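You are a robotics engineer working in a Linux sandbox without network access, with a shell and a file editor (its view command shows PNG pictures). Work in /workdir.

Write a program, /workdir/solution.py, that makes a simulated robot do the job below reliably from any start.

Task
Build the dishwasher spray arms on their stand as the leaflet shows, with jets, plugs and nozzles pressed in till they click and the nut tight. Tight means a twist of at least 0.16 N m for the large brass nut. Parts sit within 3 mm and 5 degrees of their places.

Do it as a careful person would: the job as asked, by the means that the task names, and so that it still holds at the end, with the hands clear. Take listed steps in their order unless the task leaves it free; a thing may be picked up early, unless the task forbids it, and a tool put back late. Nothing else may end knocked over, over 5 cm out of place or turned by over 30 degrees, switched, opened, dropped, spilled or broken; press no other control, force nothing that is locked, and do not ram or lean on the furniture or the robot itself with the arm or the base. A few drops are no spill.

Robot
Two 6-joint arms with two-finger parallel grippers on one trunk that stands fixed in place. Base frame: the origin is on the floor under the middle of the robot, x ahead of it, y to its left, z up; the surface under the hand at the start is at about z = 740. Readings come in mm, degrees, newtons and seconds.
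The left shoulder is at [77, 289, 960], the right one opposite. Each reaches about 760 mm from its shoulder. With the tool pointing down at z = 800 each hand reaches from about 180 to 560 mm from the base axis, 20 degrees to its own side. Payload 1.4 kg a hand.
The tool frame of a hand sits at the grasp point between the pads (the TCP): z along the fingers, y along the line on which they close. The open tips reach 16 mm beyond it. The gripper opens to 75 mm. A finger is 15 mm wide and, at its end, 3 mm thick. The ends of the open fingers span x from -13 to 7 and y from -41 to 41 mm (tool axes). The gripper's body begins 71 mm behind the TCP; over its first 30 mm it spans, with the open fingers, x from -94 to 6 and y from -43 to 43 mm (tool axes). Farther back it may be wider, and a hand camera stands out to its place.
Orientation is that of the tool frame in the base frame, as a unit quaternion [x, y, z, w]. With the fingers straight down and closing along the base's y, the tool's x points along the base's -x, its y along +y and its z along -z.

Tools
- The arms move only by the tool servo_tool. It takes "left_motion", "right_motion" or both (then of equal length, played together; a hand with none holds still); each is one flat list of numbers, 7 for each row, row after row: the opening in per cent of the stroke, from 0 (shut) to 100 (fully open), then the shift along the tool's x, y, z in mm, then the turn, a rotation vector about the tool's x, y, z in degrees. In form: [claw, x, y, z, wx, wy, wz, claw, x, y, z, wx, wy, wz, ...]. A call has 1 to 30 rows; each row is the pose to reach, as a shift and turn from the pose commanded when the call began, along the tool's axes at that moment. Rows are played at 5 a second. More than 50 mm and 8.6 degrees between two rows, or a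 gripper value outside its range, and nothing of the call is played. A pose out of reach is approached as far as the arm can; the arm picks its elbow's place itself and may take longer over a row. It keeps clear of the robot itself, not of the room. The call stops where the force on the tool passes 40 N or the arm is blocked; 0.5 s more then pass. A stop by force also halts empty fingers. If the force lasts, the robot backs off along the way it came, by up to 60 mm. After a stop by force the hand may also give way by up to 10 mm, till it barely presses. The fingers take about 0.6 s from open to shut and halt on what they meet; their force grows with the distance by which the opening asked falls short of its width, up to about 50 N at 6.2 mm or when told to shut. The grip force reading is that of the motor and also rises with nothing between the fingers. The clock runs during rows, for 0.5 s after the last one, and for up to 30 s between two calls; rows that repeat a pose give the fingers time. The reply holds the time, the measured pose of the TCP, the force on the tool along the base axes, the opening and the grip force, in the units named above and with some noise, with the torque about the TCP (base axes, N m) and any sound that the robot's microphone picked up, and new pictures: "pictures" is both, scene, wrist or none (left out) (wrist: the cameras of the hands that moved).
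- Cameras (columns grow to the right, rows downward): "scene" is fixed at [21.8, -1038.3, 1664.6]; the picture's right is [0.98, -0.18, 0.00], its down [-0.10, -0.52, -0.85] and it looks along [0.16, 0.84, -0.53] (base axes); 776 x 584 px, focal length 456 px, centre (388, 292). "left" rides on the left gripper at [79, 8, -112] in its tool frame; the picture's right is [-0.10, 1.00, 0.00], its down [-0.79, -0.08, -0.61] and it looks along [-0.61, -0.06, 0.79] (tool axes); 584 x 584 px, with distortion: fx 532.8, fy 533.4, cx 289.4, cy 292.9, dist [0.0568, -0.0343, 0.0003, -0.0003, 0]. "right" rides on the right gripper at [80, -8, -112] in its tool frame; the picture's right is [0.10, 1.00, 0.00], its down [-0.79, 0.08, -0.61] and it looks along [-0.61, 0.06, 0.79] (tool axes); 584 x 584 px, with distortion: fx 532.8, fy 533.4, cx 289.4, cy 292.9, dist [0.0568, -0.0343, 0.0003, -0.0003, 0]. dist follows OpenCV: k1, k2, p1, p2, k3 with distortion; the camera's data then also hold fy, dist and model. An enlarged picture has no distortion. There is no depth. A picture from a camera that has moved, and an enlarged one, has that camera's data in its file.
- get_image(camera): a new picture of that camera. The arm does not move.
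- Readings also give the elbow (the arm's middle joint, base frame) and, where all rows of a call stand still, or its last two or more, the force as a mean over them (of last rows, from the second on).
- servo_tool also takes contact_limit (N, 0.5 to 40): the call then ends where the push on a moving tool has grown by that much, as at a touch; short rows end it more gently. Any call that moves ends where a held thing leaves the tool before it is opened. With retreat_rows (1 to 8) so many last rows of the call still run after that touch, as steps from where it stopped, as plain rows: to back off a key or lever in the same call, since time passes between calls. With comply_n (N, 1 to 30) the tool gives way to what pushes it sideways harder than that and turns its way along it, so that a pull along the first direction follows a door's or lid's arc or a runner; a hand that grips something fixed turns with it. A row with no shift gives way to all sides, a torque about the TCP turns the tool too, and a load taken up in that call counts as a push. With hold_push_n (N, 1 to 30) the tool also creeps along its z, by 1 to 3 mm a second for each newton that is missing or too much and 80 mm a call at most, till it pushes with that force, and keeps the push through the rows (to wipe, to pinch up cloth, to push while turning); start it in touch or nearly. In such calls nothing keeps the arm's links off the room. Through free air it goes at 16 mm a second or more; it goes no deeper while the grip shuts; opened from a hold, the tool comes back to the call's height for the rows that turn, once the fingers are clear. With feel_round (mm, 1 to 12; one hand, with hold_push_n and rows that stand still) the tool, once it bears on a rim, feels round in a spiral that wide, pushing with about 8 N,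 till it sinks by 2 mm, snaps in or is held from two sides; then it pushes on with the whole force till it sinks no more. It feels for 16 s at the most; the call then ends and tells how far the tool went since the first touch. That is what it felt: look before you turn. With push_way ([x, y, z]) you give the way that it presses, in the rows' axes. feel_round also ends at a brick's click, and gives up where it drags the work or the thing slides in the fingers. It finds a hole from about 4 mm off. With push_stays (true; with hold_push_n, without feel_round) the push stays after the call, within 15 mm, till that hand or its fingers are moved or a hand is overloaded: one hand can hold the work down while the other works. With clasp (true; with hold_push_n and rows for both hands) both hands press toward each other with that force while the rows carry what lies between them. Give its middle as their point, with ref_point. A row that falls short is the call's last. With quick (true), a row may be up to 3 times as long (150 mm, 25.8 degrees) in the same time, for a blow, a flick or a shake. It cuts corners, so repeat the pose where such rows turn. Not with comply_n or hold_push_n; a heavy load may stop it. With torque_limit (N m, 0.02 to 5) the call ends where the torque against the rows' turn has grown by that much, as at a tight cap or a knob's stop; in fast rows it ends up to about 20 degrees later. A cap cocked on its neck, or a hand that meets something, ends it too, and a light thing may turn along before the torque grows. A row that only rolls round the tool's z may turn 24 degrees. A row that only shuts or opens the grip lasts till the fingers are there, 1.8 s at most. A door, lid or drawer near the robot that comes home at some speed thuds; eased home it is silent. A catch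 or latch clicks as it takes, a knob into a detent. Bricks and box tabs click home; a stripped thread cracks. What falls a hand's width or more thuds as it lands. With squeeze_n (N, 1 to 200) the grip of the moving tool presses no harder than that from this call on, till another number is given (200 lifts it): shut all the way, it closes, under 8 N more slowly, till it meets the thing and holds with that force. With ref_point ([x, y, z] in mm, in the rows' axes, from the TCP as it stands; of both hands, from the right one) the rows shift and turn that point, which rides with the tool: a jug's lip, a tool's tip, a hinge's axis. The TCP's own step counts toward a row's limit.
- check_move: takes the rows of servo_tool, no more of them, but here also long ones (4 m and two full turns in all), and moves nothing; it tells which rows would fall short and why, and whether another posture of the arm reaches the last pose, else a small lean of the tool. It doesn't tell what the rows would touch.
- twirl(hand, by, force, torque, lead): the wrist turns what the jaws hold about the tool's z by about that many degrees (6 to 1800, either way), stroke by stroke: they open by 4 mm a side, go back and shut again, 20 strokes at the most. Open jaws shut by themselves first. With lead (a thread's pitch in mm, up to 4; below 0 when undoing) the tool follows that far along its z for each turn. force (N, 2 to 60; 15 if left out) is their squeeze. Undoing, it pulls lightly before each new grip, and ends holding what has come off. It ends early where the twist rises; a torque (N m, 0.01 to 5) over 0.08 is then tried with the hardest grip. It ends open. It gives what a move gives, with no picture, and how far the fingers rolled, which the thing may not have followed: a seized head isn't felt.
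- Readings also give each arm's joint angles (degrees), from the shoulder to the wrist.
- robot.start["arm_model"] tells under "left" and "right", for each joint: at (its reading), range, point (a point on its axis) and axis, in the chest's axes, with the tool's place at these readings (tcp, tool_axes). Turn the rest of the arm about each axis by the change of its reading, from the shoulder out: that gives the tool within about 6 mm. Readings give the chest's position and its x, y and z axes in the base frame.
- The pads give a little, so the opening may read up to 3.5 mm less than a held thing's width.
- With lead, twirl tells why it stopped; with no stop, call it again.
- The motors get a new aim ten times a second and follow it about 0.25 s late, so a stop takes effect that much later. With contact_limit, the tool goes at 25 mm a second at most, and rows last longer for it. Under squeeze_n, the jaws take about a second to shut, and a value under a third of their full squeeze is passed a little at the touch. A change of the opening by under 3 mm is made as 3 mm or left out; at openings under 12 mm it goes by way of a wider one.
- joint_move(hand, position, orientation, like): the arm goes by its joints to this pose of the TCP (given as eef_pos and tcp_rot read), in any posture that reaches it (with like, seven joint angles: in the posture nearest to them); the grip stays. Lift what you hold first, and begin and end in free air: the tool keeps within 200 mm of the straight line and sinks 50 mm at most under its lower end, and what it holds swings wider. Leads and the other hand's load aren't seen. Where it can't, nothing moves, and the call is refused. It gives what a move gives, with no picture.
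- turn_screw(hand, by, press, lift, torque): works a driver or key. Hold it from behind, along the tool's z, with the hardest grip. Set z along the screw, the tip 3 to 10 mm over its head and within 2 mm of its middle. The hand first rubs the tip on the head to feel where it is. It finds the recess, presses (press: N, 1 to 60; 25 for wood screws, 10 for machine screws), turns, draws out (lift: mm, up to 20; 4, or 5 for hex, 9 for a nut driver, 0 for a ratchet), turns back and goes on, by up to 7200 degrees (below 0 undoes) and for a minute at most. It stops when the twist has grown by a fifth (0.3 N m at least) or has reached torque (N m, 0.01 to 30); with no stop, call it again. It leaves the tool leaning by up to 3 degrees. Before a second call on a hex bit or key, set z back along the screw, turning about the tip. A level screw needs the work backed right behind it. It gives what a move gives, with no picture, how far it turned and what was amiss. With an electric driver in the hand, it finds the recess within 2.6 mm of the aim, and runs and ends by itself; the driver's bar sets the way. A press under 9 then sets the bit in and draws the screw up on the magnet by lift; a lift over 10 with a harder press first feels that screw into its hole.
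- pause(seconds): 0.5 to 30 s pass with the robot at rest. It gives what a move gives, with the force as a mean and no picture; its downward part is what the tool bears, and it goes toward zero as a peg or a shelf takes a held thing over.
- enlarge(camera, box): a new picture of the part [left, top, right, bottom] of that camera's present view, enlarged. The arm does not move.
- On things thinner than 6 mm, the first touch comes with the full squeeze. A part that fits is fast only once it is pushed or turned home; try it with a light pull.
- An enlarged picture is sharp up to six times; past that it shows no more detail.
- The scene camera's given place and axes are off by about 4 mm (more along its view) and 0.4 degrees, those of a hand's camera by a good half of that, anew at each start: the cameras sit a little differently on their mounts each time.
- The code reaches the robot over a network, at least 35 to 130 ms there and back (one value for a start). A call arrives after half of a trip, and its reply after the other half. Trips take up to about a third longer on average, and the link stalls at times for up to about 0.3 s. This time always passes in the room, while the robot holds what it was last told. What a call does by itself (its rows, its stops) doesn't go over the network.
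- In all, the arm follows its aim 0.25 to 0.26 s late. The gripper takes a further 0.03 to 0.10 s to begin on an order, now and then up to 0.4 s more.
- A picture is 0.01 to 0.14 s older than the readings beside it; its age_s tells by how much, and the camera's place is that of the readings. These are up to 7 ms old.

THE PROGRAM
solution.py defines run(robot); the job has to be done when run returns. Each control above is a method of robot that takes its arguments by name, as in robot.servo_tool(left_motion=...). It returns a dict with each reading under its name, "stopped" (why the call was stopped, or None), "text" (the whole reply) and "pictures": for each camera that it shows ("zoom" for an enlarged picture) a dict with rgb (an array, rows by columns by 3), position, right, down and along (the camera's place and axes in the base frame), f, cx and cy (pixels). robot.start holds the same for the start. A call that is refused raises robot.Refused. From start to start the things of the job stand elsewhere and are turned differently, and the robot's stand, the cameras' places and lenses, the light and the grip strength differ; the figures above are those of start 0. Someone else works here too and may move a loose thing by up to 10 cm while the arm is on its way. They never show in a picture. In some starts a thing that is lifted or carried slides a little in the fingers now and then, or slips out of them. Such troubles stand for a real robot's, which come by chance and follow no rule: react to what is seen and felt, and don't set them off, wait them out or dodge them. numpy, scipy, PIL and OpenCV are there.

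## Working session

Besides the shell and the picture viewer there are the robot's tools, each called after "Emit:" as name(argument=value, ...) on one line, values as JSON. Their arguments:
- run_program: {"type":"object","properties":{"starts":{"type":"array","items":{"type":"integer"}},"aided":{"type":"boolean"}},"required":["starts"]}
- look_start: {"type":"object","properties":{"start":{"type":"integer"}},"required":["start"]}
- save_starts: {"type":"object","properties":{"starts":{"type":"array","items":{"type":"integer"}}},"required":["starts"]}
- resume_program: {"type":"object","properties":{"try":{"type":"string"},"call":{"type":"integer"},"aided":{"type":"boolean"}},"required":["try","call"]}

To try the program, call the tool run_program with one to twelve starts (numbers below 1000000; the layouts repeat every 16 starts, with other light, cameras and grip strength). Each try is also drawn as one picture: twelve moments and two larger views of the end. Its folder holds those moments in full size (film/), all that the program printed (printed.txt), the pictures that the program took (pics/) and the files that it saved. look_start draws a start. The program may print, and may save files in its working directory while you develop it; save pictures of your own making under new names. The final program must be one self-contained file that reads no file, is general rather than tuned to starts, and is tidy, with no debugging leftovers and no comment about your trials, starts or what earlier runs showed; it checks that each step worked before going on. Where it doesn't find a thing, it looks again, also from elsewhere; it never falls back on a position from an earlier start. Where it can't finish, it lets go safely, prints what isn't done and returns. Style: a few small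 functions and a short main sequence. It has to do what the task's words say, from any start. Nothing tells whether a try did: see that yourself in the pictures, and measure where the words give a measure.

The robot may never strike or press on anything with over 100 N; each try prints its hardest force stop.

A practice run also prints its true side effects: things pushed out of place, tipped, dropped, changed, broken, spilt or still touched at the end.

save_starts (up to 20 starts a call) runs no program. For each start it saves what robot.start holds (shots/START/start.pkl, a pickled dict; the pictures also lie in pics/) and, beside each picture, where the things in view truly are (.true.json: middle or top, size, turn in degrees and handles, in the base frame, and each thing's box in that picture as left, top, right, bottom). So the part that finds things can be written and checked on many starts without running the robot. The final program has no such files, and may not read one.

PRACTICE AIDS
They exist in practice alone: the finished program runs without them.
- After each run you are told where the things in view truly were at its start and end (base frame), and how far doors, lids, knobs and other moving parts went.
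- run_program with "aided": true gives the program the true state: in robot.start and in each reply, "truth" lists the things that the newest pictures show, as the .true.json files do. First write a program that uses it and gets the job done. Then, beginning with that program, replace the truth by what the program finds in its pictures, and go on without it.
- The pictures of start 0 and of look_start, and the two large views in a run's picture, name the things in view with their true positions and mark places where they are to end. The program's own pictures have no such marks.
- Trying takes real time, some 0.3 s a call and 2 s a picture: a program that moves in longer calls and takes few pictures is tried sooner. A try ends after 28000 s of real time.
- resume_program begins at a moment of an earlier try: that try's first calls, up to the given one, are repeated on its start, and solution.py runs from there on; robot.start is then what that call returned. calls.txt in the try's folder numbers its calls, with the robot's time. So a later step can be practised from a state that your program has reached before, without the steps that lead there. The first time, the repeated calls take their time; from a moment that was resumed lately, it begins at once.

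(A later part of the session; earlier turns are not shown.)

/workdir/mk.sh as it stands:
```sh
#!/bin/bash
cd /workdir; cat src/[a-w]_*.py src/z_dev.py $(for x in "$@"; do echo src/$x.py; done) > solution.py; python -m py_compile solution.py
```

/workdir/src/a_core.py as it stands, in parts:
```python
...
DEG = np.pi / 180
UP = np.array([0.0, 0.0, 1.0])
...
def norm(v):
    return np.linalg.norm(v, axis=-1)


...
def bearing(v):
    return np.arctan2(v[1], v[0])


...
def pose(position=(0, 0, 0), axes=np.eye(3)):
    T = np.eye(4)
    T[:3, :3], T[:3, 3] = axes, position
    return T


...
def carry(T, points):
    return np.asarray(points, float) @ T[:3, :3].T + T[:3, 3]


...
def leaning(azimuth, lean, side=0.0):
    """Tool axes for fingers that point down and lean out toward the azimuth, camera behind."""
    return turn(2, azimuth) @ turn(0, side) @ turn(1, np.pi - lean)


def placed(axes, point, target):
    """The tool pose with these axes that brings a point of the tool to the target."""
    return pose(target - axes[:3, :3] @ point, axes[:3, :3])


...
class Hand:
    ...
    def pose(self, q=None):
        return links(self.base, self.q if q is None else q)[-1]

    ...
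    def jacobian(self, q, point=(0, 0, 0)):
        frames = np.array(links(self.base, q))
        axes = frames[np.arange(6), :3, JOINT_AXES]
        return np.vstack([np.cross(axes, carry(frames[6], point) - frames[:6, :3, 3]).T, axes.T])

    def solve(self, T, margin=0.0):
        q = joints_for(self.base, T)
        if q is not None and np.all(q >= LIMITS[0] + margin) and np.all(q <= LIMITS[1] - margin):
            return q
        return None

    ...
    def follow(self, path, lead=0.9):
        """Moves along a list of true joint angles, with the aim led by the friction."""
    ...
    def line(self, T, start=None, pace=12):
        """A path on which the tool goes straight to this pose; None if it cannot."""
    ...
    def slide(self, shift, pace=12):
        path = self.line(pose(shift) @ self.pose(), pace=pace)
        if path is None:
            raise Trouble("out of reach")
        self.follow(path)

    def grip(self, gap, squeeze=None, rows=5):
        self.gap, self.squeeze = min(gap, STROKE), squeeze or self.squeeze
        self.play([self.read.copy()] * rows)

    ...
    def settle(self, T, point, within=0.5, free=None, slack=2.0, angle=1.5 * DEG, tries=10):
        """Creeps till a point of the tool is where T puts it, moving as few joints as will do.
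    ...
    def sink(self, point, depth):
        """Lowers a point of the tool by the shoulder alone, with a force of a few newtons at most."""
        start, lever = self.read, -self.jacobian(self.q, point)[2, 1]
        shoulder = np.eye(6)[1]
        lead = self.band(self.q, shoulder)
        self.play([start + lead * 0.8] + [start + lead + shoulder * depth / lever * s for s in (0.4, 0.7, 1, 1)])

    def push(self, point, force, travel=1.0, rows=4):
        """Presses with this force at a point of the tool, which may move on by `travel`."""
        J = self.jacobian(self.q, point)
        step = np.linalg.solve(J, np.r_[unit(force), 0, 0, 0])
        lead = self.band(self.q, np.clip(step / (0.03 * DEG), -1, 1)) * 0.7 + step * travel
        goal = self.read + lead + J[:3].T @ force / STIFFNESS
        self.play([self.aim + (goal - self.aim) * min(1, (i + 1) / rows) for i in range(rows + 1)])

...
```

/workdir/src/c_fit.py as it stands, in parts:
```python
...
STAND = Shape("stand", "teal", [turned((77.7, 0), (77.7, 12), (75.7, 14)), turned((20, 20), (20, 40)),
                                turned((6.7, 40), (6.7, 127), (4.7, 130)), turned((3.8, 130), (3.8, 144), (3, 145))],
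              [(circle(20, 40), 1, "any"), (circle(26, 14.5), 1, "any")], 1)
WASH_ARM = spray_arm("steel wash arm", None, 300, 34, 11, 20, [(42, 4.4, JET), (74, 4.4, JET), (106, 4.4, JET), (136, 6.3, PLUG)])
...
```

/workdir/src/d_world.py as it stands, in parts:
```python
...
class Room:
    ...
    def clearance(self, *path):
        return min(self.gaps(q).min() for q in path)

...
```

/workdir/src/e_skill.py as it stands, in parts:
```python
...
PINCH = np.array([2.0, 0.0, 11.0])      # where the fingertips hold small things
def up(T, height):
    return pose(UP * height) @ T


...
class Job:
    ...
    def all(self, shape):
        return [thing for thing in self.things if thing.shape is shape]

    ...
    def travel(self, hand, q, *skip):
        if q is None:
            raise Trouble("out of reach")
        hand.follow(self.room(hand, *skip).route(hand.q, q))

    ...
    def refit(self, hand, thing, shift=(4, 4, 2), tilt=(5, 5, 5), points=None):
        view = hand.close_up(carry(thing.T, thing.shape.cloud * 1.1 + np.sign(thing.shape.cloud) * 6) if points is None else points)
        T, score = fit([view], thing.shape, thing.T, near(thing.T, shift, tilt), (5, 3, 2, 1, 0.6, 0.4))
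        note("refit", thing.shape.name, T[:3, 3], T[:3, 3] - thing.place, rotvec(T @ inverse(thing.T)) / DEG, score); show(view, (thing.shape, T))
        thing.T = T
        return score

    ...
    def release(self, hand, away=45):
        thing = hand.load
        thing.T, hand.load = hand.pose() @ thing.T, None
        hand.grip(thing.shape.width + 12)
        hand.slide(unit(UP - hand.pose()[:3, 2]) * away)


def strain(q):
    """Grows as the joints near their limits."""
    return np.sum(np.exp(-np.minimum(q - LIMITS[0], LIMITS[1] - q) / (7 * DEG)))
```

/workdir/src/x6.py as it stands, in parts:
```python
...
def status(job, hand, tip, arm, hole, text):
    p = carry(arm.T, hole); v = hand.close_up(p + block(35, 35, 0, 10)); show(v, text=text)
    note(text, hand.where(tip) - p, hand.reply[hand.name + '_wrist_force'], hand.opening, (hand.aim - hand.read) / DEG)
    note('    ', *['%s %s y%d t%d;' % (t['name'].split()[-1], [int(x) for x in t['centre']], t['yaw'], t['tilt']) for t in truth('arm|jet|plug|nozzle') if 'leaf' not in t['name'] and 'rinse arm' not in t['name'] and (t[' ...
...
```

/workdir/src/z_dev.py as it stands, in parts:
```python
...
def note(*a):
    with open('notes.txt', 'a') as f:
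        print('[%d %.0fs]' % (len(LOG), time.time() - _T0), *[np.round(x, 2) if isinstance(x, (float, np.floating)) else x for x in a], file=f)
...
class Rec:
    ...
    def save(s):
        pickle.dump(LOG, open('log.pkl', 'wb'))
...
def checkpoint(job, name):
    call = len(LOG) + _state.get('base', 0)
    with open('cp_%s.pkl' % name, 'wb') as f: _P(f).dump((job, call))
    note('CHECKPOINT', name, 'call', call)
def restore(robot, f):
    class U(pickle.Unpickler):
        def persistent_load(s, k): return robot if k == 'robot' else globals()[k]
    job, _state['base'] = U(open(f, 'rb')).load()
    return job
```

```bash
cd /workdir; cat src/d_world.py src/e_skill.py src/z_dev.py
```

```text
# ---------------------------------------------------------------- keeping clear of things

class Thing:
    def __init__(self, shape, T):
        self.shape, self.T, self.fitted = shape, T, False

    @property
    def place(self):
        return self.T[:3, 3]

    def solids(self):
        """Boxes and cylinders as (inverse pose, half sizes, radius of the upright edges)."""
        for body in self.shape.bodies:
            low, high = body.min(0), body.max(0)
            rounding = 0 if len(body) == 8 else (high - low)[0] / 2
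            yield inverse(self.T @ pose((low + high) / 2)), (high - low) / 2 - (rounding, rounding, 0), rounding

    def balls(self):
        """Balls (x, y, z, radius) that stand for the thing while it is carried."""
        radius = (self.shape.top - self.shape.bottom) / 2
        if self.shape.holes:
            return np.array([(x, 0, 0, radius + 4) for x in np.arange(-1, 1.01, 0.125) * self.shape.radius])
        return np.array([(0, 0, self.shape.bottom + radius, max(radius, self.shape.radius))])


FINGER_BALLS = np.array([(x, thick / 2, z, thick / 2) for z, thick, count in (
    (14, 3, 2), (9, 4, 3), (3, 5, 4), (-5, 7, 4), (-15, 10, 5), (-28, 16, 5), (-43, 22, 4), (-58, 28, 4))
    for x in np.linspace(z - 15 + thick * 0.6, 7.5 - thick / 2, count)])
BODY_BALLS = np.array([(x, y, -83, 16) for x in (-82, -57, -32, -7) for y in (-31, -10, 10, 31)]
                      + [(x, y, -122, 32) for x in (-70, -20) for y in (-22, 22)] + [(-44, 0, -166, 45), (35, 0, -125, 24)])


def hand_balls(hand, gap, load=None):
    balls = [(FINGER_BALLS + (0, gap / 2, 0, 0)) * (1, side, 1, 1) for side in (-1, 1)]
    balls += [BODY_BALLS, [(84, 8 * hand.side, -118, 26)]]
    if load:
        own = load.balls()
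        balls.append(np.column_stack([carry(load.T, own[:, :3]), own[:, 3]]))
    return np.vstack(balls)


class Room:
    """The distances between a hand and some things, the table among them."""

    def __init__(self, things, hand, gap=None, load=None):
        self.hand, self.balls = hand, hand_balls(hand, hand.gap if gap is None else gap, load)
        solids = [solid for thing in things for solid in thing.solids()]
        self.poses, self.halves, self.roundings = (np.array(column) for column in zip(*solids))
        self.spans = norm(self.halves) + self.roundings

    def gaps(self, q):
        frames = links(self.hand.base, q)
        elbow, wrist = frames[2][:3, 3], frames[3][:3, 3]
        points = np.vstack([carry(frames[6], self.balls[:, :3]), wrist, 0.7 * wrist + 0.3 * elbow, 0.4 * wrist + 0.6 * elbow])
        middle = carry(frames[6], (0, 0, -60))
        near = norm(self.poses[:, :3, :3] @ middle + self.poses[:, :3, 3]) < self.spans + 260
        poses = self.poses[near]
        local = abs(poses[:, :3, :3] @ points.T + poses[:, :3, 3:]) - self.halves[near, :, None]
        side = np.hypot(*np.maximum(local[:, :2], 0).transpose(1, 0, 2)) - self.roundings[near, None]
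        distance = np.hypot(np.maximum(side, 0), np.maximum(local[:, 2], 0)) + np.minimum(np.maximum(side, local[:, 2]), 0)
        return (distance - np.r_[self.balls[:, 3], 45, 45, 45]).min(1)

    def clearance(self, *path):
        return min(self.gaps(q).min() for q in path)

    def route(self, start, goal, margin=14):
        """A path between two postures that goes up as far as it must."""
        hand, ends = self.hand, [(q, self.clearance(q)) for q in (start, goal)]

        def clear(a, b):
            tools = [hand.pose(q) for q in (a, b)]
            count = int(max(norm(tools[0][:3, 3] - tools[1][:3, 3]) / 18, abs(a - b).max() / (5 * DEG))) + 1
            return all(self.clearance(q) > min(margin, *(free - 1.5 + abs(q - end).max() * 100 for end, free in ends))
                       for q in np.linspace(a, b, count + 1)[1:])

        def raised(q):
            T, back = hand.pose(q), -heading(q[0])
            lifts = [hand.solve(pose(UP * up + back * out) @ T)
                     for up, out in ((30, 0), (60, 0), (50, 40), (100, 30), (100, 90), (150, 90), (60, 140), (190, 170))]
            lifts += [q - np.eye(6)[1] * angle * DEG for angle in (10, 25)]
            return [q] + [lift for lift in lifts if lift is not None and clear(q, lift)]

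        if clear(start, goal):
            return hand.sweep(goal, start)
        pairs = itertools.product(raised(start), raised(goal))
        for a, b in sorted(pairs, key=lambda pair: abs(np.diff([start, *pair, goal], axis=0)).max(1).sum()):
            if clear(a, b):
                return hand.sweep(a, start, 25)[:-2] + hand.sweep(b, a)[:-2] + hand.sweep(goal, b, 25)
        raise Trouble(f"the {hand.name} arm finds no clear way")


def slab(name, T, x, y, low, high):
    return Thing(Shape(name, None, [block(x, y, low, high)]), T)


# ---------------------------------------------------------------- handling

PINCH = np.array([2.0, 0.0, 11.0])      # where the fingertips hold small things


def up(T, height):
    return pose(UP * height) @ T


def pinched(held):
    """A pose in the tool's frame as the jaws leave it: in the middle, and square to the pads."""
    return frame(held[:3, 3] * (1, 0, 1), held[:3, 2] * (1, 0, 1), held[:3, 0])


class Job:
    def __init__(self, robot):
        self.hands = [Hand(robot, name) for name in ("left", "right")]
        self.things = [slab("table", pose((600, 0, TABLE)), 900, 900, -40, 0)]

    def all(self, shape):
        return [thing for thing in self.things if thing.shape is shape]

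    def room(self, hand, *skip, gap=None):
        return Room([thing for thing in self.things if thing is not hand.load and thing not in skip], hand, gap, hand.load)

    def travel(self, hand, q, *skip):
        if q is None:
            raise Trouble("out of reach")
        hand.follow(self.room(hand, *skip).route(hand.q, q))

    def park(self, hand):
        q = hand.solve(pose((250, 440 * hand.side, 1000)) @ leaning(0.5 * hand.side, 0))
        if abs(q - hand.q).max() > 5 * DEG:
            self.travel(hand, q)

    def use(self, hand):
        for other in self.hands:
            if other is not hand:
                self.park(other)

    def refit(self, hand, thing, shift=(4, 4, 2), tilt=(5, 5, 5), points=None):
        view = hand.close_up(carry(thing.T, thing.shape.cloud * 1.1 + np.sign(thing.shape.cloud) * 6) if points is None else points)
        T, score = fit([view], thing.shape, thing.T, near(thing.T, shift, tilt), (5, 3, 2, 1, 0.6, 0.4))
        note("refit", thing.shape.name, T[:3, 3], T[:3, 3] - thing.place, rotvec(T @ inverse(thing.T)) / DEG, score); show(view, (thing.shape, T))
        thing.T = T
        return score

    def refit_load(self, hand):
        thing, tool = hand.load, hand.pose()
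        T0 = tool @ pinched(thing.T)
        view = hand.close_up(carry(T0, block(1, 1, -1, 1) * min(thing.shape.radius * 1.2 + 8, 45)))
        T, score = fit([view], thing.shape, T0, near(T0, (3, 0.7, 3), (0.7, 4, 0.7), tool[:3, :3]))
        note("load", thing.shape.name, carry(inverse(view.tool), T[:3, 3]), thing.T[:3, 3], rotvec(inverse(view.tool) @ T @ inverse(thing.T)) / DEG, score); show(view, (thing.shape, T))
        thing.T = inverse(view.tool) @ T
        return score

    def grasps(self, hand, thing, leans):
        """The ways in which a hand can take a thing: (cost, lean, tool pose in the thing's frame)."""
        shape, found = thing.shape, []
        room = self.room(hand, thing, gap=shape.width + 12)
        pinch = PINCH if shape.top < 7.9 else np.array([0, 0, 6.0])
        level = bearing(thing.T[2, :3]) if thing.T[2, 2] ** 2 < 0.97 else 0
        spins = (0, 180) if shape.holes else range(0, 360, 15) if thing.T[2, 2] ** 2 > 0.8 else (0, 180, 12, -12, 168, 192)
        for lean, spin in itertools.product(leans, spins):
            grasp = placed(leaning(spin * DEG + level * (not shape.holes), lean * DEG), pinch, UP * (shape.top - 6) / 2)
            T = thing.T @ grasp
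            if T[2, 2] > -0.5 or abs(T[2, 1]) > 0.3:
                continue
            for rise in (0, 1.5, 3, 4.5):
                q, above = hand.solve(up(T, rise), 4 * DEG), hand.solve(up(T, 45), 2 * DEG)
                if q is None or above is None:
                    break
                gaps = np.r_[room.gaps(q), room.gaps(0.6 * q + 0.4 * above)]
                if gaps.min() > 0.3:
                    found.append((np.sum(np.exp(-gaps / 2)) + 0.15 * rise + strain(q), lean, inverse(thing.T) @ up(T, rise)))
                    break
        return sorted(found, key=lambda way: way[0])

    def pick(self, hand, thing, grasp):
        shape = thing.shape
        self.use(hand)
        hand.gap = shape.width + 12
        self.travel(hand, hand.solve(up(thing.T @ grasp, 45)))
        axes = (thing.T @ grasp)[:3, :3]
        self.refit(hand, thing)
        T = thing.T @ grasp
        hand.follow(hand.line(up(T, 18)))
        e1 = hand.settle(up(T, 18), PINCH, 1.2, UP, 3)
        hand.follow(hand.line(up(T, 2), pace=6))
        note("lands", (hand.pose() - T)[:3, 3])
        e2 = hand.settle(T, PINCH, 1.0, T[:3, 1], 2, tries=5)
        note("settled", e1, e2, (hand.pose() - T)[:3, 3])
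        hand.grip(0, 200)
        held = pinched(inverse(hand.pose()) @ thing.T)
        note("gripped", hand.opening, (hand.pose() - T)[:3, 3], held[:3, 3])
        thing.T, hand.load = held, thing
        hand.slide(UP * 40)
        self.refit_load(hand)

    def settings(self, hand, held, place, azimuths, heights, skip, gap):
        """The ways to bring a held thing upright to a place: (cost, the thing's pose there)."""
        room, found = self.room(hand, *skip, gap=gap), []
        room.balls = hand_balls(hand, gap)
        for azimuth in azimuths:
            goal = pose(place) @ turn(2, azimuth - bearing(inverse(held)[:3, 1]) + np.pi / 2)
            path = [hand.solve(up(goal, height) @ inverse(held), 4 * DEG) for height in heights]
            if all(q is not None for q in path):
                free = room.clearance(*path)
                if free > 0:
                    found.append((np.exp(-free / 4) + max(strain(q) for q in path), goal))
        return sorted(found, key=lambda way: way[0])

    def release(self, hand, away=45):
        thing = hand.load
        thing.T, hand.load = hand.pose() @ thing.T, None
        hand.grip(thing.shape.width + 12)
        hand.slide(unit(UP - hand.pose()[:3, 2]) * away)


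def strain(q):
    """Grows as the joints near their limits."""
    return np.sum(np.exp(-np.minimum(q - LIMITS[0], LIMITS[1] - q) / (7 * DEG)))
# ---------------------------------------------------------------- development only
import os, re, time, signal, pickle
np.set_printoptions(precision=2, suppress=True, linewidth=220)
LOG = []
_T0 = time.time()
_state = {}
def note(*a):
    with open('notes.txt', 'a') as f:
        print('[%d %.0fs]' % (len(LOG), time.time() - _T0), *[np.round(x, 2) if isinstance(x, (float, np.floating)) else x for x in a], file=f)
def startno():
    m = re.search(r'start(\d+)', os.getcwd()); return int(m.group(1)) if m else -1
class Rec:
    def __init__(s, robot, limit):
        s.r = robot; s.start = robot.start; s.Refused = robot.Refused
        def boom(*a): raise KeyboardInterrupt('watchdog')
        signal.signal(signal.SIGALRM, boom); signal.alarm(limit)
    def __getattr__(s, n):
        def f(**k):
            o = getattr(s.r, n)(**k)
            LOG.append((n, k, {a: b for a, b in o.items() if a != 'pictures'}))
            if o.get('stopped'): note('STOP', o['stopped'])
            for line in o['text'].split('\n'):
                if n == 'servo_tool' and not re.match(r'time_s|left_|right_|chest|head pan|left joints|right joints', line): note('TEXT', line)
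            return o
        return f
    def save(s):
        pickle.dump(LOG, open('log.pkl', 'wb'))
def keep(view, tag=''):
    os.makedirs('views', exist_ok=True)
    k = _state['n'] = _state.get('n', 0) + 1
    cv2.imwrite('views/%03d.png' % k, view.rgb[..., ::-1])
    pickle.dump(dict({a: b for a, b in view.__dict__.items() if a in ('opening', 'focal', 'centre', 'read', 'tool', 'camera', 'eye')}, tag=tag, name=view.hand.name, call=len(LOG)), open('views/%03d.pkl' % k, 'wb'))
    return view
def loadview(f):
    v = View.__new__(View); v.__dict__.update(pickle.load(open(f[:-4] + '.pkl', 'rb'))); v.rgb = cv2.imread(f[:-4] + '.png')[..., ::-1].copy()
    v.smooth = cv2.GaussianBlur(np.float32(v.rgb), (0, 0), 0.8)
    v.free = np.ones(v.rgb.shape[:2], np.uint8)
    for part, side in itertools.product((FINGER, FINGER_ROOT, PALM), (-1, 1)):
        v.fill(v.free, carry(v.tool, (part + (0, v.opening / 2, 0)) * (1, side, 1)), 0)
    return v

def draw(v, shape, T, im=None, col=(255, 0, 255)):
    im = v.rgb.copy() if im is None else im
    p, n, k = edge_points(v, shape, T)
    for x in v.pixels(carry(T, p)):
        if abs(x).max() < 5000: cv2.circle(im, tuple(int(c * 8) for c in x), 10, col, -1, cv2.LINE_AA, 3)
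    return im

def show(v, *pairs, text=''):
    im = v.rgb.copy()
    for sh, T in pairs: draw(v, sh, T, im)
    keep(v, [(sh.name, T) for sh, T in pairs])
    cv2.putText(im, '%d c%d %s' % (_state['n'], len(LOG) + _state.get('base', 0), text), (5, 22), 0, 0.7, (255, 0, 0), 2)
    cv2.imwrite('views/%03d.jpg' % _state['n'], im[..., ::-1])
def truth(key=''):
    for n, k, o in LOG[::-1]:
        if n in ('get_image', 'enlarge'):
            return [t for t in o.get('truth', []) if re.search(key, t['name']) and 'board' not in t['name'] and t['centre'][2] > 700]
def tr(key):
    note('TRUTH', *['%s %s y%d t%d;' % (t['name'].split()[-2][:4] + t['name'].split()[-1], [int(x) for x in t['centre']], t['yaw'], t['tilt']) for t in truth(key)])
class _P(pickle.Pickler):
    def persistent_id(s, o):
        if isinstance(o, Rec): return 'robot'
        if isinstance(o, Shape):
            for k, v in globals().items():
                if v is o: return k
        if isinstance(o, type) and globals().get(o.__name__) is o and o.__name__ != 'Rec': return o.__name__
def checkpoint(job, name):
    call = len(LOG) + _state.get('base', 0)
    with open('cp_%s.pkl' % name, 'wb') as f: _P(f).dump((job, call))
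    note('CHECKPOINT', name, 'call', call)
def restore(robot, f):
    class U(pickle.Unpickler):
        def persistent_load(s, k): return robot if k == 'robot' else globals()[k]
    job, _state['base'] = U(open(f, 'rb')).load()
    return job
```

```bash
cd /workdir; cat src/x4.py src/x5.py src/x6.py src/x7.py; cat dl.py sh.py; cat runs/018_start0/notes.txt | tail -40
```

```text
def looking(hand, eye, target, roll):
    camera = frame(eye, np.subtract(target, eye), np.cross(UP, np.subtract(target, eye))) @ turn(2, roll) @ turn(0, -0.17)
    return hand.solve(camera @ inverse(hand.mount), 2 * DEG)
def leaflet_poses(hand, target):
    out = []
    for x, y, z, roll in ((300, 60, 1120, 0), (330, 260, 1100, 75), (420, 160, 1030, -40), (330, -20, 1020, -80), (430, 10, 1120, 45), (360, 330, 1000, 0), (260, 160, 1060, 100), (400, 230, 1150, -90)):
        for shrink in (1, 0.8, 0.6, 0.3):
            q = looking(hand, (x, hand.side * y, z), target, roll * hand.side * shrink * DEG)
            if q is not None and hand.pose(q)[2, 3] > 915:
                out.append(q); break
    return sorted(out, key=lambda q: q[5])
def setup(rb):
    job = Job(rb); views = []
    for h in job.hands:
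        job.use(h)
        for q in leaflet_poses(h, (760, 110, 860)):
            h.follow(h.sweep(q)); views.append(keep(h.picture(), 'leaf'))
    (distance, normal), spots = calibrate(job.hands, views)
    middle = np.median(spots, 0)
    job.things.append(slab('leaflet', frame(middle, normal, UP), 190, 260, -3, 20))
    return job
def from_truth(job, rb):
    SH = {'jet': JET, 'plug': PLUG, 'nozzle': NOZZLE, 'spacer': SPACER, 'ring': RING, 'nut': NUT, 'stand': STAND, 'wash arm': WASH_ARM, 'rinse arm': RINSE_ARM, 'jet board': JET_BOARD}
    seen = {}
    for t in rb.start['truth'] + [t for n, k, o in LOG for t in o.get('truth', [])]: seen[t['name'], tuple(t['centre'])] = t
    for t in seen.values():
        for k, sh in SH.items():
            if t['name'].endswith(k) and t['centre'][2] > 700:
                T = pose(t['centre']) @ turn(2, t['yaw'] * DEG) @ turn(1, t['tilt'] * DEG) @ pose((0, 0, -(sh.top + sh.bottom) / 2))
                job.things.append(Thing(sh, T)); note(t['name'], t['centre'], t['yaw'], t['tilt'])
def plan_thread(job, thing, seat):
    stand = job.all(STAND)[0]; best = []
    for hand in job.hands:
        ways = job.grasps(hand, thing, range(-40, 50, 5))
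        for lean in set(w[1] for w in ways):
            cost, _, grasp = [w for w in ways if w[1] == lean][0]
            s = job.settings(hand, inverse(grasp), stand.place + UP * seat, np.arange(0, 360, 10) * DEG, np.linspace(3, 160 - seat - thing.shape.bottom, 4), [thing], thing.shape.width + 12)
            if s: best.append((cost + s[0][0], hand, lean, grasp, s[0][1]))
    best.sort(key=lambda b: b[0]); note('plans', [(round(b[0], 2), b[1].name, b[2]) for b in best])
    return best[0]
def thread(job, thing, seat):
    stand = job.all(STAND)[0]; shape = thing.shape
    cost, hand, lean, grasp, goal = plan_thread(job, thing, seat)
    job.pick(hand, thing, grasp); tr(shape.name[-4:])
    def tool(height):
        return pose(stand.place + UP * height, goal[:3, :3]) @ inverse(thing.T)
    hover = 145 - shape.bottom + 12
    job.travel(hand, hand.solve(tool(hover)))
    job.refit_load(hand)
    job.refit(hand, stand, (2, 2, 2), (0.3, 0.3, 0.1), carry(stand.T, block(25, 25, 60, 150)))
    note('settle', hand.settle(tool(hover - 6), thing.place, 1.0, UP, 2.5)); show(hand.close_up(carry(stand.T, block(25, 25, 110, 170))), (STAND, stand.T), (shape, hand.pose() @ thing.T)); tr(shape.name[-4:] + '|stand')
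    for height in (130, 100, 70, seat + 2):
        if height < seat + 2: continue
        hand.follow(hand.line(tool(height), pace=6))
        note('down', height, hand.where(thing.place) - stand.place, hand.reply[hand.name + '_wrist_force'])
        show(hand.picture()); tr(shape.name[-4:] + '|stand')
    job.release(hand)
    job.refit(hand, thing); tr(shape.name[-4:] + '|stand')
    thing.fitted = True
def overhead(job, hand, point, distance=210):
    room = job.room(hand); best = []
    for az, lean, side in itertools.product(range(-90, 91, 15), (-30, -15, 0, 15, 30), (0,)):
        R = leaning(bearing(point - hand.base) + az * DEG, lean * DEG)
        q = hand.solve(placed(R, hand.mount[:3, 3] + (hand.mount @ turn(0, 0.25))[:3, 2] * distance, point), 4 * DEG)
        if q is not None and room.clearance(q) > 10: best.append((strain(q) + 0.3 * abs(q - hand.q).max() + lean / 60, q))
    job.travel(hand, min(best, key=lambda b: b[0])[1])
def swing(job, hand, arm, start, end):
    hub = arm.place; way = np.sign(end - start); R0 = 80; lag = way * 21 / R0
    az = bearing(hub - hand.base)
    def T(a, h=0): return placed(leaning(az, 45 * DEG), np.array([2, 0, 13.]), hub + heading(a - lag) * R0 + UP * (h - 3))
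    hand.gap = 0
    job.travel(hand, hand.solve(T(start - way * 0.2, 40)))
    hand.follow(hand.line(T(start - way * 0.2)))
    angles = np.linspace(start - way * 0.2, end, int(abs(end - start) / (4 * DEG)))
    hand.follow([hand.solve(T(a)) for a in angles])
    note('swing', end / DEG, bearing(hand.where((2, 0, 13)) - hub) / DEG + lag / DEG)
    show(hand.picture()); tr('wash arm|stand')
    hand.follow(hand.line(T(end - way * 0.12)) + hand.line(T(end - way * 0.12, 50), hand.solve(T(end - way * 0.12))))
    show(hand.picture()); tr('wash arm|stand')
    arm.T = pose(hub) @ turn(2, end)

def plan_insert(job, thing, arm, hole):
    best = []; place = carry(arm.T, hole) + UP * 6
    for hand in job.hands:
        ways = job.grasps(hand, thing, range(-65, -15, 5))
        for lean in set(w[1] for w in ways):
            cost, _, grasp = [w for w in ways if w[1] == lean][0]
            s = job.settings(hand, inverse(grasp), place, bearing(arm.T[:3, 1]) + np.r_[-30:31:10, 150:211:10] * DEG, (6, 40), [thing], thing.shape.width + 5)
            if s: best.append((cost + s[0][0] + (lean / 50) ** 2, hand, lean, grasp, s[0][1]))
    best.sort(key=lambda b: b[0]); note('plans', [(round(float(b[0]), 2), b[1].name, b[2]) for b in best])
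    return best[0]
def hover(job, thing, arm, hole, off=(0, 0, 0)):
    cost, hand, lean, grasp, goal = plan_insert(job, thing, arm, hole)
    job.pick(hand, thing, grasp); tr(thing.shape.name[-3:])
    tip = lambda: carry(thing.T, UP * thing.shape.bottom)
    def tool(shift):
        return placed(goal @ inverse(thing.T), tip(), carry(arm.T, hole) + shift + off)
    job.travel(hand, hand.solve(tool(UP * 14)))
    for height in (6, 2.5):
        job.refit_load(hand)
        job.refit(hand, arm, (2, 2, 1.5), (0.7, 0.7, 3), carry(arm.T, hole + block(50, 25, 0, 0)))
        arc = hand.arc(tip())
        note('settle', hand.settle(tool(arc / arc[2] * height), tip(), 0.35, arc, 1.2), arc)
    job.refit_load(hand)
    job.refit(hand, arm, (2, 2, 1.5), (0.7, 0.7, 3), carry(arm.T, hole + block(50, 25, 0, 0)))
    note('tip rel hole', hand.where(tip()) - carry(arm.T, hole), 'axis', (hand.pose() @ thing.T)[:3, 2]); tr('wash arm|' + thing.shape.name[-3:])
    return hand, tip()
def status(job, hand, tip, arm, hole, text):
    p = carry(arm.T, hole); v = hand.close_up(p + block(35, 35, 0, 10)); show(v, text=text)
    note(text, hand.where(tip) - p, hand.reply[hand.name + '_wrist_force'], hand.opening, (hand.aim - hand.read) / DEG)
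    note('    ', *['%s %s y%d t%d;' % (t['name'].split()[-1], [int(x) for x in t['centre']], t['yaw'], t['tilt']) for t in truth('arm|jet|plug|nozzle') if 'leaf' not in t['name'] and 'rinse arm' not in t['name'] and (t['centre'][2] > 790)])
END = np.array([2.0, 0, 15.0])
def presser(job, hand, point, *skip):
    room = job.room(hand, *skip, gap=0); best = []
    for az, lean in itertools.product(range(-90, 91, 15), range(-20, 50, 10)):
        T = placed(leaning(bearing(point - hand.base) + az * DEG, lean * DEG), END, point)
        qs = [hand.solve(up(T, h), 8 * DEG) for h in (0, 25)]
        if all(q is not None for q in qs) and room.clearance(*qs) > 5:
            best.append((strain(qs[0]) + norm(hand.jacobian(qs[0], END)[2, 3:]) / 100, az, lean, T))
    b = min(best, key=lambda b: b[0]); note('presser', b[:3]); return b[3]
def align(job, hand, arm, hole, azimuth, pretilt):
    thing = hand.load; tip = lambda: carry(thing.T, UP * thing.shape.bottom)
    out = unit(flat(carry(arm.T, hole) - arm.place))
    def tool(shift):
        held = thing.T
        goal = twist([0, 0, 0, *np.cross(UP, out) * pretilt]) @ turn(2, azimuth - bearing(inverse(held)[:3, 1]) + np.pi / 2)
        return placed(goal @ inverse(held), tip(), carry(arm.T, hole) + shift)
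    job.refit_load(hand)
    hand.slide(UP * 15); hand.follow(hand.line(tool(UP * 12)))
    for height in (7, 2.5):
        job.refit_load(hand)
        job.refit(hand, arm, (2, 2, 1.5), (0.7, 0.7, 3), carry(arm.T, hole + block(50, 25, 0, 0)))
        arc = hand.arc(tip())
        note('settle', hand.settle(tool(arc / arc[2] * height), tip(), 0.4, arc, 1.2, angle=0.8 * DEG, tries=6), arc, hand.q / DEG)
    note('tip rel hole', hand.where(tip()) - carry(arm.T, hole), 'axis', (hand.pose() @ thing.T)[:3, 2], out); tr('wash arm|' + thing.shape.name[-3:])
    return tip()

def spy(job, hand, p, direction, distance=260):
    best = []
    for el, roll in itertools.product((3, 8, 15), range(-90, 91, 15)):
        q = looking(hand, p + unit(heading(direction) + UP * np.tan(el * DEG)) * distance, p, roll * DEG)
        if q is not None and job.room(hand).clearance(q) > 8: best.append((el + abs(roll) / 100, q))
    return min(best, key=lambda b: b[0])[1] if best else None
def run(robot):
    rb = Rec(robot, 1200)
    try:
        job = restore(rb, '/workdir/runs/016_start0/cp_hover.pkl'); L, R = job.hands; hand = L
        arm = job.all(WASH_ARM)[0]; stand = job.all(STAND)[0]; jet = L.load
        hole = np.array([74., 0, 7]); tip = carry(jet.T, UP * -15); p = carry(arm.T, hole)
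        R.gap = 75; job.travel(R, spy(job, R, p, -90 * DEG, 390)); checkpoint(job, 'spy')
        def st(t): status(job, hand, tip, arm, hole, t); show(R.close_up(p + block(25, 25, -10, 20)), text=t)
        hand.sink(tip, 9); st('sink')
        for F in (8, 16, 20, 23, 26, 29, 32):
            hand.push(tip, -UP * F); st('push %d' % F)
            if hand.sounds: break
        hand.push(tip, -UP * 1)
        job.release(hand); st('released')
    except Exception as e:
        import traceback; note(traceback.format_exc()[-300:])
    finally:
        rb.save()
import sys,glob
for _f in [x[13:-3] for x in sorted(glob.glob('/workdir/src/?_*.py'))]:
    try: exec(open('/workdir/src/%s.py'%_f).read())
    except FileNotFoundError: pass
class FakeRobot: pass
def fakehands(n=0):
    r=FakeRobot(); r.start=pickle.load(open('/workdir/shots/%d/start.pkl'%(n%16),'rb'))
    return {k:Hand(r,k) for k in('left','right')}
def loadrun(d):
    H=fakehands(int(d.split('start')[1].strip('/')))
    V=[loadview(f) for f in sorted(glob.glob(d+'/views/*.png'))]
    for v in V: v.hand=H[v.name]
    try:
        for h,(o,m) in zip(H.values(),pickle.load(open(d+'/cal.pkl','rb'))): h.offsets,h.mount=o,m
    except FileNotFoundError: pass
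    return H,V
def tile(ims,c,s,out='v/m.png'):
    ims=[cv2.resize(i,(s,s),interpolation=cv2.INTER_AREA) for i in ims]
    while len(ims)%c: ims.append(ims[0]*0)
    cv2.imwrite(out,np.vstack([np.hstack(ims[i:i+c]) for i in range(0,len(ims),c)])[...,::-1])
def gn(f,v,it=8,sc=2):
    for i in range(it):
        r=f(v); J=np.array([(f(v+1e-4*e)-r)/1e-4 for e in np.eye(len(v))]).T
        w=1/np.sqrt(1+(r/(sc if i>2 else 30))**2)
        v=v-np.linalg.lstsq(J*w[:,None],r*w,rcond=None)[0]
    return v
def grav(h,q):
    C=links(h.base,q); pts=[(C[2][:3,3]*.5+C[1][:3,3]*.5,1.2,2),(C[2][:3,3]*.5+C[3][:3,3]*.5,1.0,3),(C[4][:3,3],.45,4),((C[6]@[-44,0,-130,1])[:3],.4,5),((C[6]@[-30,0,-90,1])[:3],.7,6)]
    return np.array([sum(np.cross((p-C[j][:3,3])/1000,[0,0,-9.81*m])@C[j][:3,JOINT_AXES[j]] for p,m,n in pts if j<n) for j in range(6)])
SH={'jet':JET,'plug':PLUG,'nozzle':NOZZLE,'spacer':SPACER,'ring':RING,'nut':NUT}
def shapeof(t):
    if 'board' in t['name']: return None
    for k in SH:
        if t['name'].endswith(k): return SH[k]
def loadcal(d):
    H,V=loadrun(d); hs,reads,pl,spots=pickle.load(open(d+'/cal2.pkl','rb'))
    for h,(o,m,b) in zip(H.values(),hs): h.offsets,h.mount,h.base=o,m,b
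    for v,r in zip(V,reads): v.read=r; v.locate()
    return H,V,pickle.load(open(d+'/things.pkl','rb'))
def tagof(v): return v.tag if isinstance(v.tag,str) else v.tag['name']
def grid(im,xs,ys,step=10):
    im=im.copy()
    for i,x in enumerate(xs):
        if abs(x%step)<1e-6: cv2.line(im,(i,0),(i,8),(255,0,0),1); cv2.putText(im,'%d'%x,(i-8,20),0,.35,(255,0,0),1)
    for i,y in enumerate(ys):
        if abs(y%step)<1e-6: cv2.line(im,(0,i),(8,i),(255,0,0),1); cv2.putText(im,'%d'%y,(10,i+4),0,.35,(255,0,0),1)
    return im
def near0(T0,ps,rs):
    return lambda T: np.r_[(T[:3,3]-T0[:3,3])/ps, rotvec(T@inverse(T0))/(np.array(rs)*DEG)]
def views(run,*ns):
    d=sorted(glob.glob('/workdir/runs/%s*'%run))[0]
    return [loadview(d+'/views/%03d.png'%n) for n in ns]
def rectify(v,T,ext,res=30):
    "image on the plane through the thing's axis that faces the camera"
    z=T[:3,2]; s=unit(np.cross(z,T[:3,3]-v.eye)); xs=(np.arange(-ext*res,ext*res)/res).round(4)
    return grid(sample(v.rgb,v.pixels(T[:3,3]+xs[None,:,None]*s+xs[:,None,None]*z),cv2.INTER_CUBIC),xs,xs,2)
import sys,glob,cv2,numpy as np
d=sorted(glob.glob('/workdir/runs/%s*'%sys.argv[1]))[0]; fs=sorted(glob.glob(d+'/views/*.jpg'))
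sel=[]
for a in sys.argv[4:]:
    lo,_,hi=a.partition('-'); sel+=list(range(int(lo),int(hi or lo)+1))
if sel: fs=[f for f in fs if int(f[-7:-4]) in sel]
c,s=int(sys.argv[2]),int(sys.argv[3]); ims=[cv2.resize(cv2.imread(f),(s,s),interpolation=cv2.INTER_AREA) for f in fs]
while len(ims)%c: ims.append(ims[0]*0)
cv2.imwrite('/workdir/v/m.png',np.vstack([np.hstack(ims[i:i+c]) for i in range(0,len(ims),c)]))
[1 6s] CHECKPOINT spy call 176
[3 10s] sink [ 0.33  0.13 -3.14] [-0.7, 3.1, 3.2] 14.3 [ 0.07  1.97  0.36  0.07 -0.07 -0.24]
[3 10s]      stand [532, -80, 812] y69 t0; arm [532, -80, 801] y147 t1; jet [469, -39, 816] y13 t3;
[6 15s] push 8 [  0.01  -0.22 -10.3 ] [0.0, 1.8, 7.8] 14.3 [ 0.07  3.56  1.52  0.92 -6.9  -0.11]
[6 15s]      stand [532, -80, 812] y69 t0; arm [532, -80, 802] y147 t4; jet [469, -39, 811] y13 t3;
[9 19s] push 16 [ -0.76  -0.14 -15.69] [-0.7, 1.3, 17.2] 14.3 [  0.07   6.59   2.85   1.76 -14.56  -0.21]
[9 19s]      stand [532, -80, 812] y69 t0; arm [532, -80, 802] y148 t5; jet [469, -40, 808] y13 t3;
[12 24s] push 20 [ -1.38   0.18 -17.52] [-1.7, -0.3, 22.1] 14.3 [  0.03   8.32   3.45   2.   -18.57  -0.24]
[12 24s]      stand [532, -80, 812] y69 t0; arm [532, -80, 802] y148 t5; jet [469, -40, 808] y13 t3;
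[15 28s] push 23 [ -1.89   1.34 -19.79] [-1.2, 2.4, 26.2] 14.3 [  0.05   9.1    4.13   2.1  -21.81  -0.03]
[15 28s]      stand [532, -80, 812] y69 t0; arm [532, -80, 802] y148 t5; jet [469, -40, 808] y13 t4;
[17 32s] STOP stopped in row 5 (left hand): the arm was blocked (hand on something outside); the commanded pose is now the measured one
[17 32s] TEXT stops so far: 1
[17 32s] TEXT stopped in row 5 (left hand): the arm was blocked (hand on something outside); the commanded pose is now the measured one
[17 32s] ^^^^^^^^^^^^^^^^^
  File "solution.py", line 228, in play
    raise Trouble(f"the {self.name} arm was stopped: {reply['stopped']}")
<run_path>.Trouble: the left arm was stopped: stopped in row 5 (left hand): the arm was blocked (hand on something outside); the commanded pose is now the measured one
```

View /workdir/start0/pics/000_scene.png

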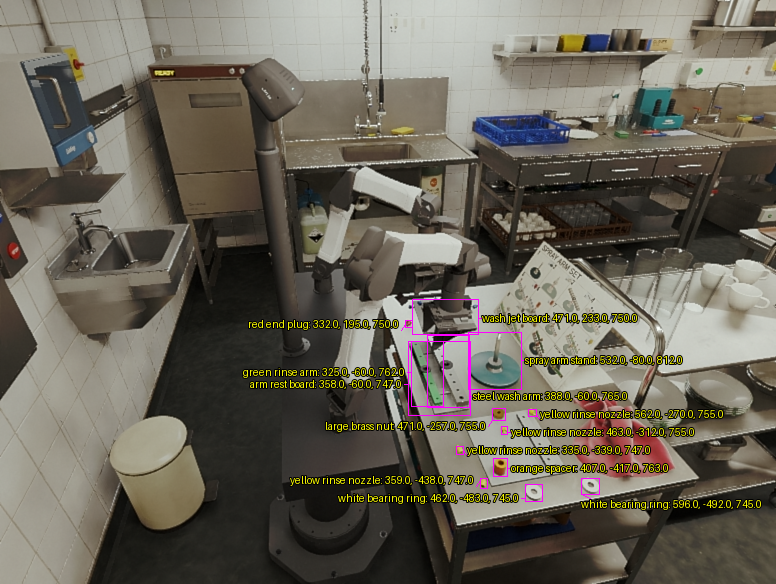

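```bash
cd /workdir; cat > src/x7.py <<'EOF'
def regripper(job, hand, thing, arm, leans, turns):
    room = job.room(hand, thing, gap=thing.shape.width + 8); best = []
    for lean, az in itertools.product(leans, turns):
        T = placed(leaning(bearing(arm.T[:3, 0]) + az * DEG, lean * DEG), PINCH, thing.place + UP * 2.5)
        qs = [hand.solve(up(T, h), 6 * DEG) for h in (0, 25)]
        if all(q is not None for q in qs) and room.clearance(*qs) > 2:
            best.append((strain(qs[0]) + norm(hand.jacobian(qs[0], PINCH)[2, 3:]) / 100, az, lean, T))
    best.sort(key=lambda b: b[0]); note('regripper', [(round(float(b[0]), 2), b[1], b[2]) for b in best]); return best[0][3]
def run(robot):
    rb = Rec(robot, 1200)
    try:
        job = restore(rb, '/workdir/runs/016_start0/cp_hover.pkl'); L, R = job.hands; hand = L
        arm = job.all(WASH_ARM)[0]; stand = job.all(STAND)[0]; jet = L.load
        hole = np.array([74., 0, 7]); tip = carry(jet.T, UP * -15); p = carry(arm.T, hole)
        def st(t): status(job, hand, tip, arm, hole, t)
        hand.sink(tip, 9); st('sink')
        job.release(hand); jet.T = pose(p + UP * 10.5); st('released'); checkpoint(job, 'standing')
        T = regripper(job, hand, jet, arm, (0, 10, 20, 30), (0, 180, 30, 150, -30, 210))
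        hand.gap = 26
        job.travel(hand, hand.solve(up(T, 25)), jet)
        job.refit(hand, jet, (2, 2, 1.5), (8, 8, 8))
        T = placed(T, PINCH, jet.place + UP * 2.5)
        hand.follow(hand.line(up(T, 2), pace=6))
        note('settle', hand.settle(T, PINCH, 0.8, T[:3, 1], 1.5, tries=5)); tip = PINCH
        st('around'); checkpoint(job, 'around')
        hand.grip(0, 200); st('gripped')
        for F in (6, 10, 14, 18, 22, 25):
            hand.push(tip, -UP * F); st('push %d' % F)
            if hand.sounds: break
        hand.push(tip, -UP * 1)
        hand.grip(26); hand.slide(UP * 30); st('released')
    except Exception as e:
        import traceback; note(traceback.format_exc()[-300:])
    finally:
        rb.save()
EOF
./mk.sh x4 x5 x6 x7; cat runs/016_start0/notes.txt | head -30
```

```text
[1 40s] load blue jet [ 0.68 -0.44 12.67] [ 0.73 -0.49 12.63] [-0.35 -0.14 -0.34] 0.61
[4 44s] load blue jet [ 0.45 -0.5  13.  ] [ 0.68 -0.44 12.67] [ 0.22 -0.19  0.23] 0.57
[5 46s] refit steel wash arm [531.24 -79.36 801.73] [-0.62 -0.15  0.19] [ 0.26 -0.15  0.06] 0.6
[11 52s] settle 0.44 [-0.16  0.25 -0.96] [-58.    63.24 -26.19  44.89  49.23  96.94]
[12 53s] load blue jet [ 0.4  -0.51 13.06] [ 0.45 -0.5  13.  ] [ 0.09 -0.15  0.11] 0.59
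[13 55s] refit steel wash arm [531.44 -79.05 801.56] [ 0.2   0.31 -0.17] [0.26 0.16 0.09] 0.61
[19 61s] settle 0.46 [-0.15  0.25 -0.96] [-57.95  63.87 -26.15  44.59  49.23  96.24]
[19 61s] tip rel hole [ 0.26 -0.    1.05] axis [-0.05  0.03  1.  ] [-0.83  0.56  0.  ]
[19 61s] TRUTH washarm [532, -80, 801] y147 t0; washjet [470, -42, 826] y13 t4;
[19 61s] CHECKPOINT hover call 175
[21 64s] sink [ 0.36 -0.13 -1.72] [-0.3, 0.9, 3.1] 14.3 [ 0.06  2.19  0.23 -0.    0.   -0.26]
[21 64s]      stand [532, -80, 812] y69 t0; arm [532, -80, 801] y147 t0; jet [469, -39, 818] y13 t3;
[23 67s] push 4 [ 0.43 -0.37 -6.98] [0.6, 1.2, 4.6] 14.3 [ 0.07  2.21  1.05  0.13 -3.45 -0.05]
[23 67s]      stand [532, -80, 812] y69 t0; arm [532, -80, 802] y148 t4; jet [469, -40, 813] y13 t3;
[25 71s] push 8 [  0.05  -0.87 -11.76] [-1.3, 1.9, 9.8] 14.3 [ 0.03  3.74  1.66  0.53 -7.06 -0.06]
[25 71s]      stand [532, -80, 812] y69 t0; arm [532, -80, 802] y148 t5; jet [469, -40, 810] y13 t3;
[27 74s] push 12 [ -0.38  -1.05 -14.61] [-0.8, 1.6, 13.1] 14.3 [  0.07   5.38   2.19   0.99 -10.99  -0.18]
[27 74s]      stand [532, -80, 812] y69 t0; arm [532, -80, 802] y148 t5; jet [469, -40, 808] y13 t3;
[29 77s] push 16 [ -1.13  -0.43 -17.06] [-0.3, -0.2, 19.0] 14.3 [  0.     7.04   2.7    1.48 -14.73  -0.16]
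[29 77s]      stand [532, -80, 812] y69 t0; arm [532, -80, 802] y148 t5; jet [469, -40, 808] y13 t3;
[31 80s] push 20 [ -1.41  -0.58 -17.42] [-2.0, 1.9, 23.3] 14.3 [  0.07   8.22   3.56   1.92 -18.78  -0.21]
[31 80s]      stand [532, -80, 812] y69 t0; arm [532, -80, 802] y148 t5; jet [469, -40, 808] y13 t4;
[35 86s] released [-17.96  -8.95  24.71] [1.4, 0.9, -2.7] 28.3 [-0.2  -2.67 -0.1   0.54  0.28 -0.36]
[35 86s]      stand [532, -80, 812] y69 t0; arm [533, -80, 801] y149 t0; jet [471, -41, 814] y14 t10;
```

Emit:
resume_program(try="016_start0", call=175, aided=true)

```text
start 0: the program ran to its end; ended at 296 s after 29 calls; force stops 0; side effects: none; picture: runs/019_start0/film.png
truly, at the start (base frame, mm): spray arm stand middle [532.0, -80.0, 812.0], turned 69.0 degrees; white bearing ring middle [462.0, -483.0, 745.0], turned -6.0 degrees; steel wash arm middle [388.0, -60.0, 765.0], turned -90.0 degrees; orange spacer middle [407.0, -417.0, 763.0], turned 139.0 degrees; green rinse arm middle [325.0, -60.0, 762.0], turned -90.0 degrees; white bearing ring middle [596.0, -492.0, 745.0], turned -46.0 degrees; blue wash jet middle [502.0, 267.0, 756.0], turned -151.0 degrees; red end plug middle [433.0, 153.0, 758.0], turned -26.0 degrees; red end plug middle [332.0, 195.0, 750.0], turned 69.0 degrees; yellow rinse nozzle middle [335.0, -339.0, 747.0], turned 101.0 degrees; yellow rinse nozzle middle [359.0, -438.0, 747.0], turned 58.0 degrees; yellow rinse nozzle middle [562.0, -270.0, 755.0], turned -163.0 degrees; yellow rinse nozzle middle [463.0, -312.0, 755.0], turned 164.0 degrees; large brass nut middle [471.0, -257.0, 755.0], turned 147.0 degrees; arm rest board middle [358.0, -60.0, 747.0], turned -90.0 degrees; wash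 jet board middle [471.0, 233.0, 750.0], turned -93.0 degrees
truly, at the end (base frame, mm): spray arm stand middle [532.0, -80.0, 812.0], turned 69.0 degrees; white bearing ring middle [532.0, -80.0, 785.0], turned -133.0 degrees; steel wash arm middle [533.0, -80.0, 801.0], turned 149.0 degrees; orange spacer middle [407.0, -417.0, 763.0], turned 139.0 degrees; green rinse arm middle [325.0, -60.0, 762.0], turned -90.0 degrees; white bearing ring middle [596.0, -492.0, 745.0], turned -46.0 degrees; blue wash jet middle [466.0, -39.0, 814.0], turned 17.0 degrees; red end plug middle [332.0, 195.0, 750.0], turned 69.0 degrees; yellow rinse nozzle middle [335.0, -339.0, 747.0], turned 101.0 degrees; yellow rinse nozzle middle [359.0, -438.0, 747.0], turned 58.0 degrees; yellow rinse nozzle middle [562.0, -270.0, 755.0], turned -163.0 degrees; yellow rinse nozzle middle [463.0, -312.0, 755.0], turned 164.0 degrees; large brass nut middle [471.0, -257.0, 755.0], turned 147.0 degrees; arm rest board middle [358.0, -60.0, 747.0], turned -90.0 degrees; wash jet board middle [471.0, 233.0, 750.0], turned -93.0 degrees; spray arm leaflet middle [755.0, 11.0, 873.0], turned -88.0 degrees
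```

```bash
cd /workdir; cat runs/019_start0/notes.txt; python sh.py 019 4 390
```

```text
[2 3s] sink [ 0.4  -0.17 -1.58] [-0.5, 0.1, 3.2] 14.3 [ 0.04  2.21  0.24  0.01  0.   -0.28]
[2 3s]      stand [532, -80, 812] y69 t0; arm [532, -80, 801] y147 t0; jet [469, -39, 818] y13 t3;
[5 7s] released [-19.17  -6.96  33.8 ] [0.1, 1.1, -2.4] 28.3 [-0.21 -2.1  -1.34  1.28  0.26 -0.72]
[5 7s]      stand [532, -80, 812] y69 t0; arm [532, -80, 801] y147 t0; jet [466, -38, 814] y11 t42;
[5 7s] CHECKPOINT standing call 180
[5 7s] regripper [(0.64, 180, 20), (0.76, 210, 30), (0.81, 150, 30), (0.86, 180, 30)]
[7 11s] refit blue jet [466.73 -36.77 816.04] [-3.45  0.63 -2.07] [10.16 11.27 -3.41] 0.14
[10 13s] settle 0.6
[11 14s] around [-3.54  0.81 10.67] [1.7, -3.2, -0.5] 25.3 [-0.01 -0.95  0.61 -1.58 -1.13 -0.63]
[11 14s]      stand [532, -80, 812] y69 t0; arm [532, -80, 801] y147 t0; jet [466, -38, 814] y11 t42;
[11 14s] CHECKPOINT around call 186
[13 17s] gripped [-3.27  0.69 10.5 ] [-2.8, 2.8, -0.2] 14.5 [-0.   -0.11  0.19 -0.13 -0.12 -0.06]
[13 17s]      stand [532, -80, 812] y69 t0; arm [532, -80, 801] y149 t0; jet [466, -39, 814] y12 t42;
[15 20s] push 6 [-4.6   1.67  5.13] [0.2, -0.5, 6.6] 14.5 [-0.01  2.99  1.8   0.54 -0.   -0.01]
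[15 20s]      stand [532, -80, 812] y69 t0; arm [532, -80, 802] y149 t4; jet [465, -39, 810] y12 t42;
[17 22s] push 10 [-5.03  2.45  3.77] [-2.7, 3.0, 9.9] 14.5 [ 0.05  4.96  2.71  1.2  -0.09 -0.  ]
[17 22s]      stand [532, -80, 812] y69 t0; arm [532, -80, 802] y149 t5; jet [465, -39, 809] y12 t42;
[19 25s] push 14 [-5.51  2.9   2.61] [-1.8, 1.5, 15.4] 14.3 [ 0.05  6.42  3.59  2.02  0.   -0.01]
[19 25s]      stand [532, -80, 812] y69 t0; arm [532, -80, 802] y149 t5; jet [465, -39, 809] y12 t42;
[21 28s] push 18 [-6.06  3.53  0.85] [-0.2, 0.7, 21.0] 14.3 [-0.01  7.94  4.24  2.99 -0.06  0.  ]
[21 28s]      stand [532, -80, 812] y69 t0; arm [532, -80, 802] y149 t5; jet [465, -39, 809] y12 t42;
[23 31s] push 22 [-8.16  4.66 -1.85] [-1.4, 0.1, 25.2] 14.3 [ 0.08  9.33  4.96  3.56 -0.08  0.04]
[23 31s]      stand [532, -80, 812] y69 t0; arm [532, -80, 802] y149 t5; jet [465, -39, 809] y13 t43;
[25 34s] push 25 [-9.9   5.46 -6.43] [1.0, -0.5, 26.9] 14.3 [ 0.06  9.94  5.65  4.05 -0.11  0.  ]
[25 34s]      stand [532, -80, 812] y69 t0; arm [532, -80, 802] y149 t5; jet [464, -39, 808] y17 t45;
[29 40s] released [-6.04  1.81 29.15] [-0.4, 1.6, -2.7] 26.2 [-0.15 -2.23 -0.97  1.17  0.09 -0.06]
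[29 40s]      stand [532, -80, 812] y69 t0; arm [533, -80, 801] y149 t0; jet [466, -39, 814] y17 t41;
```

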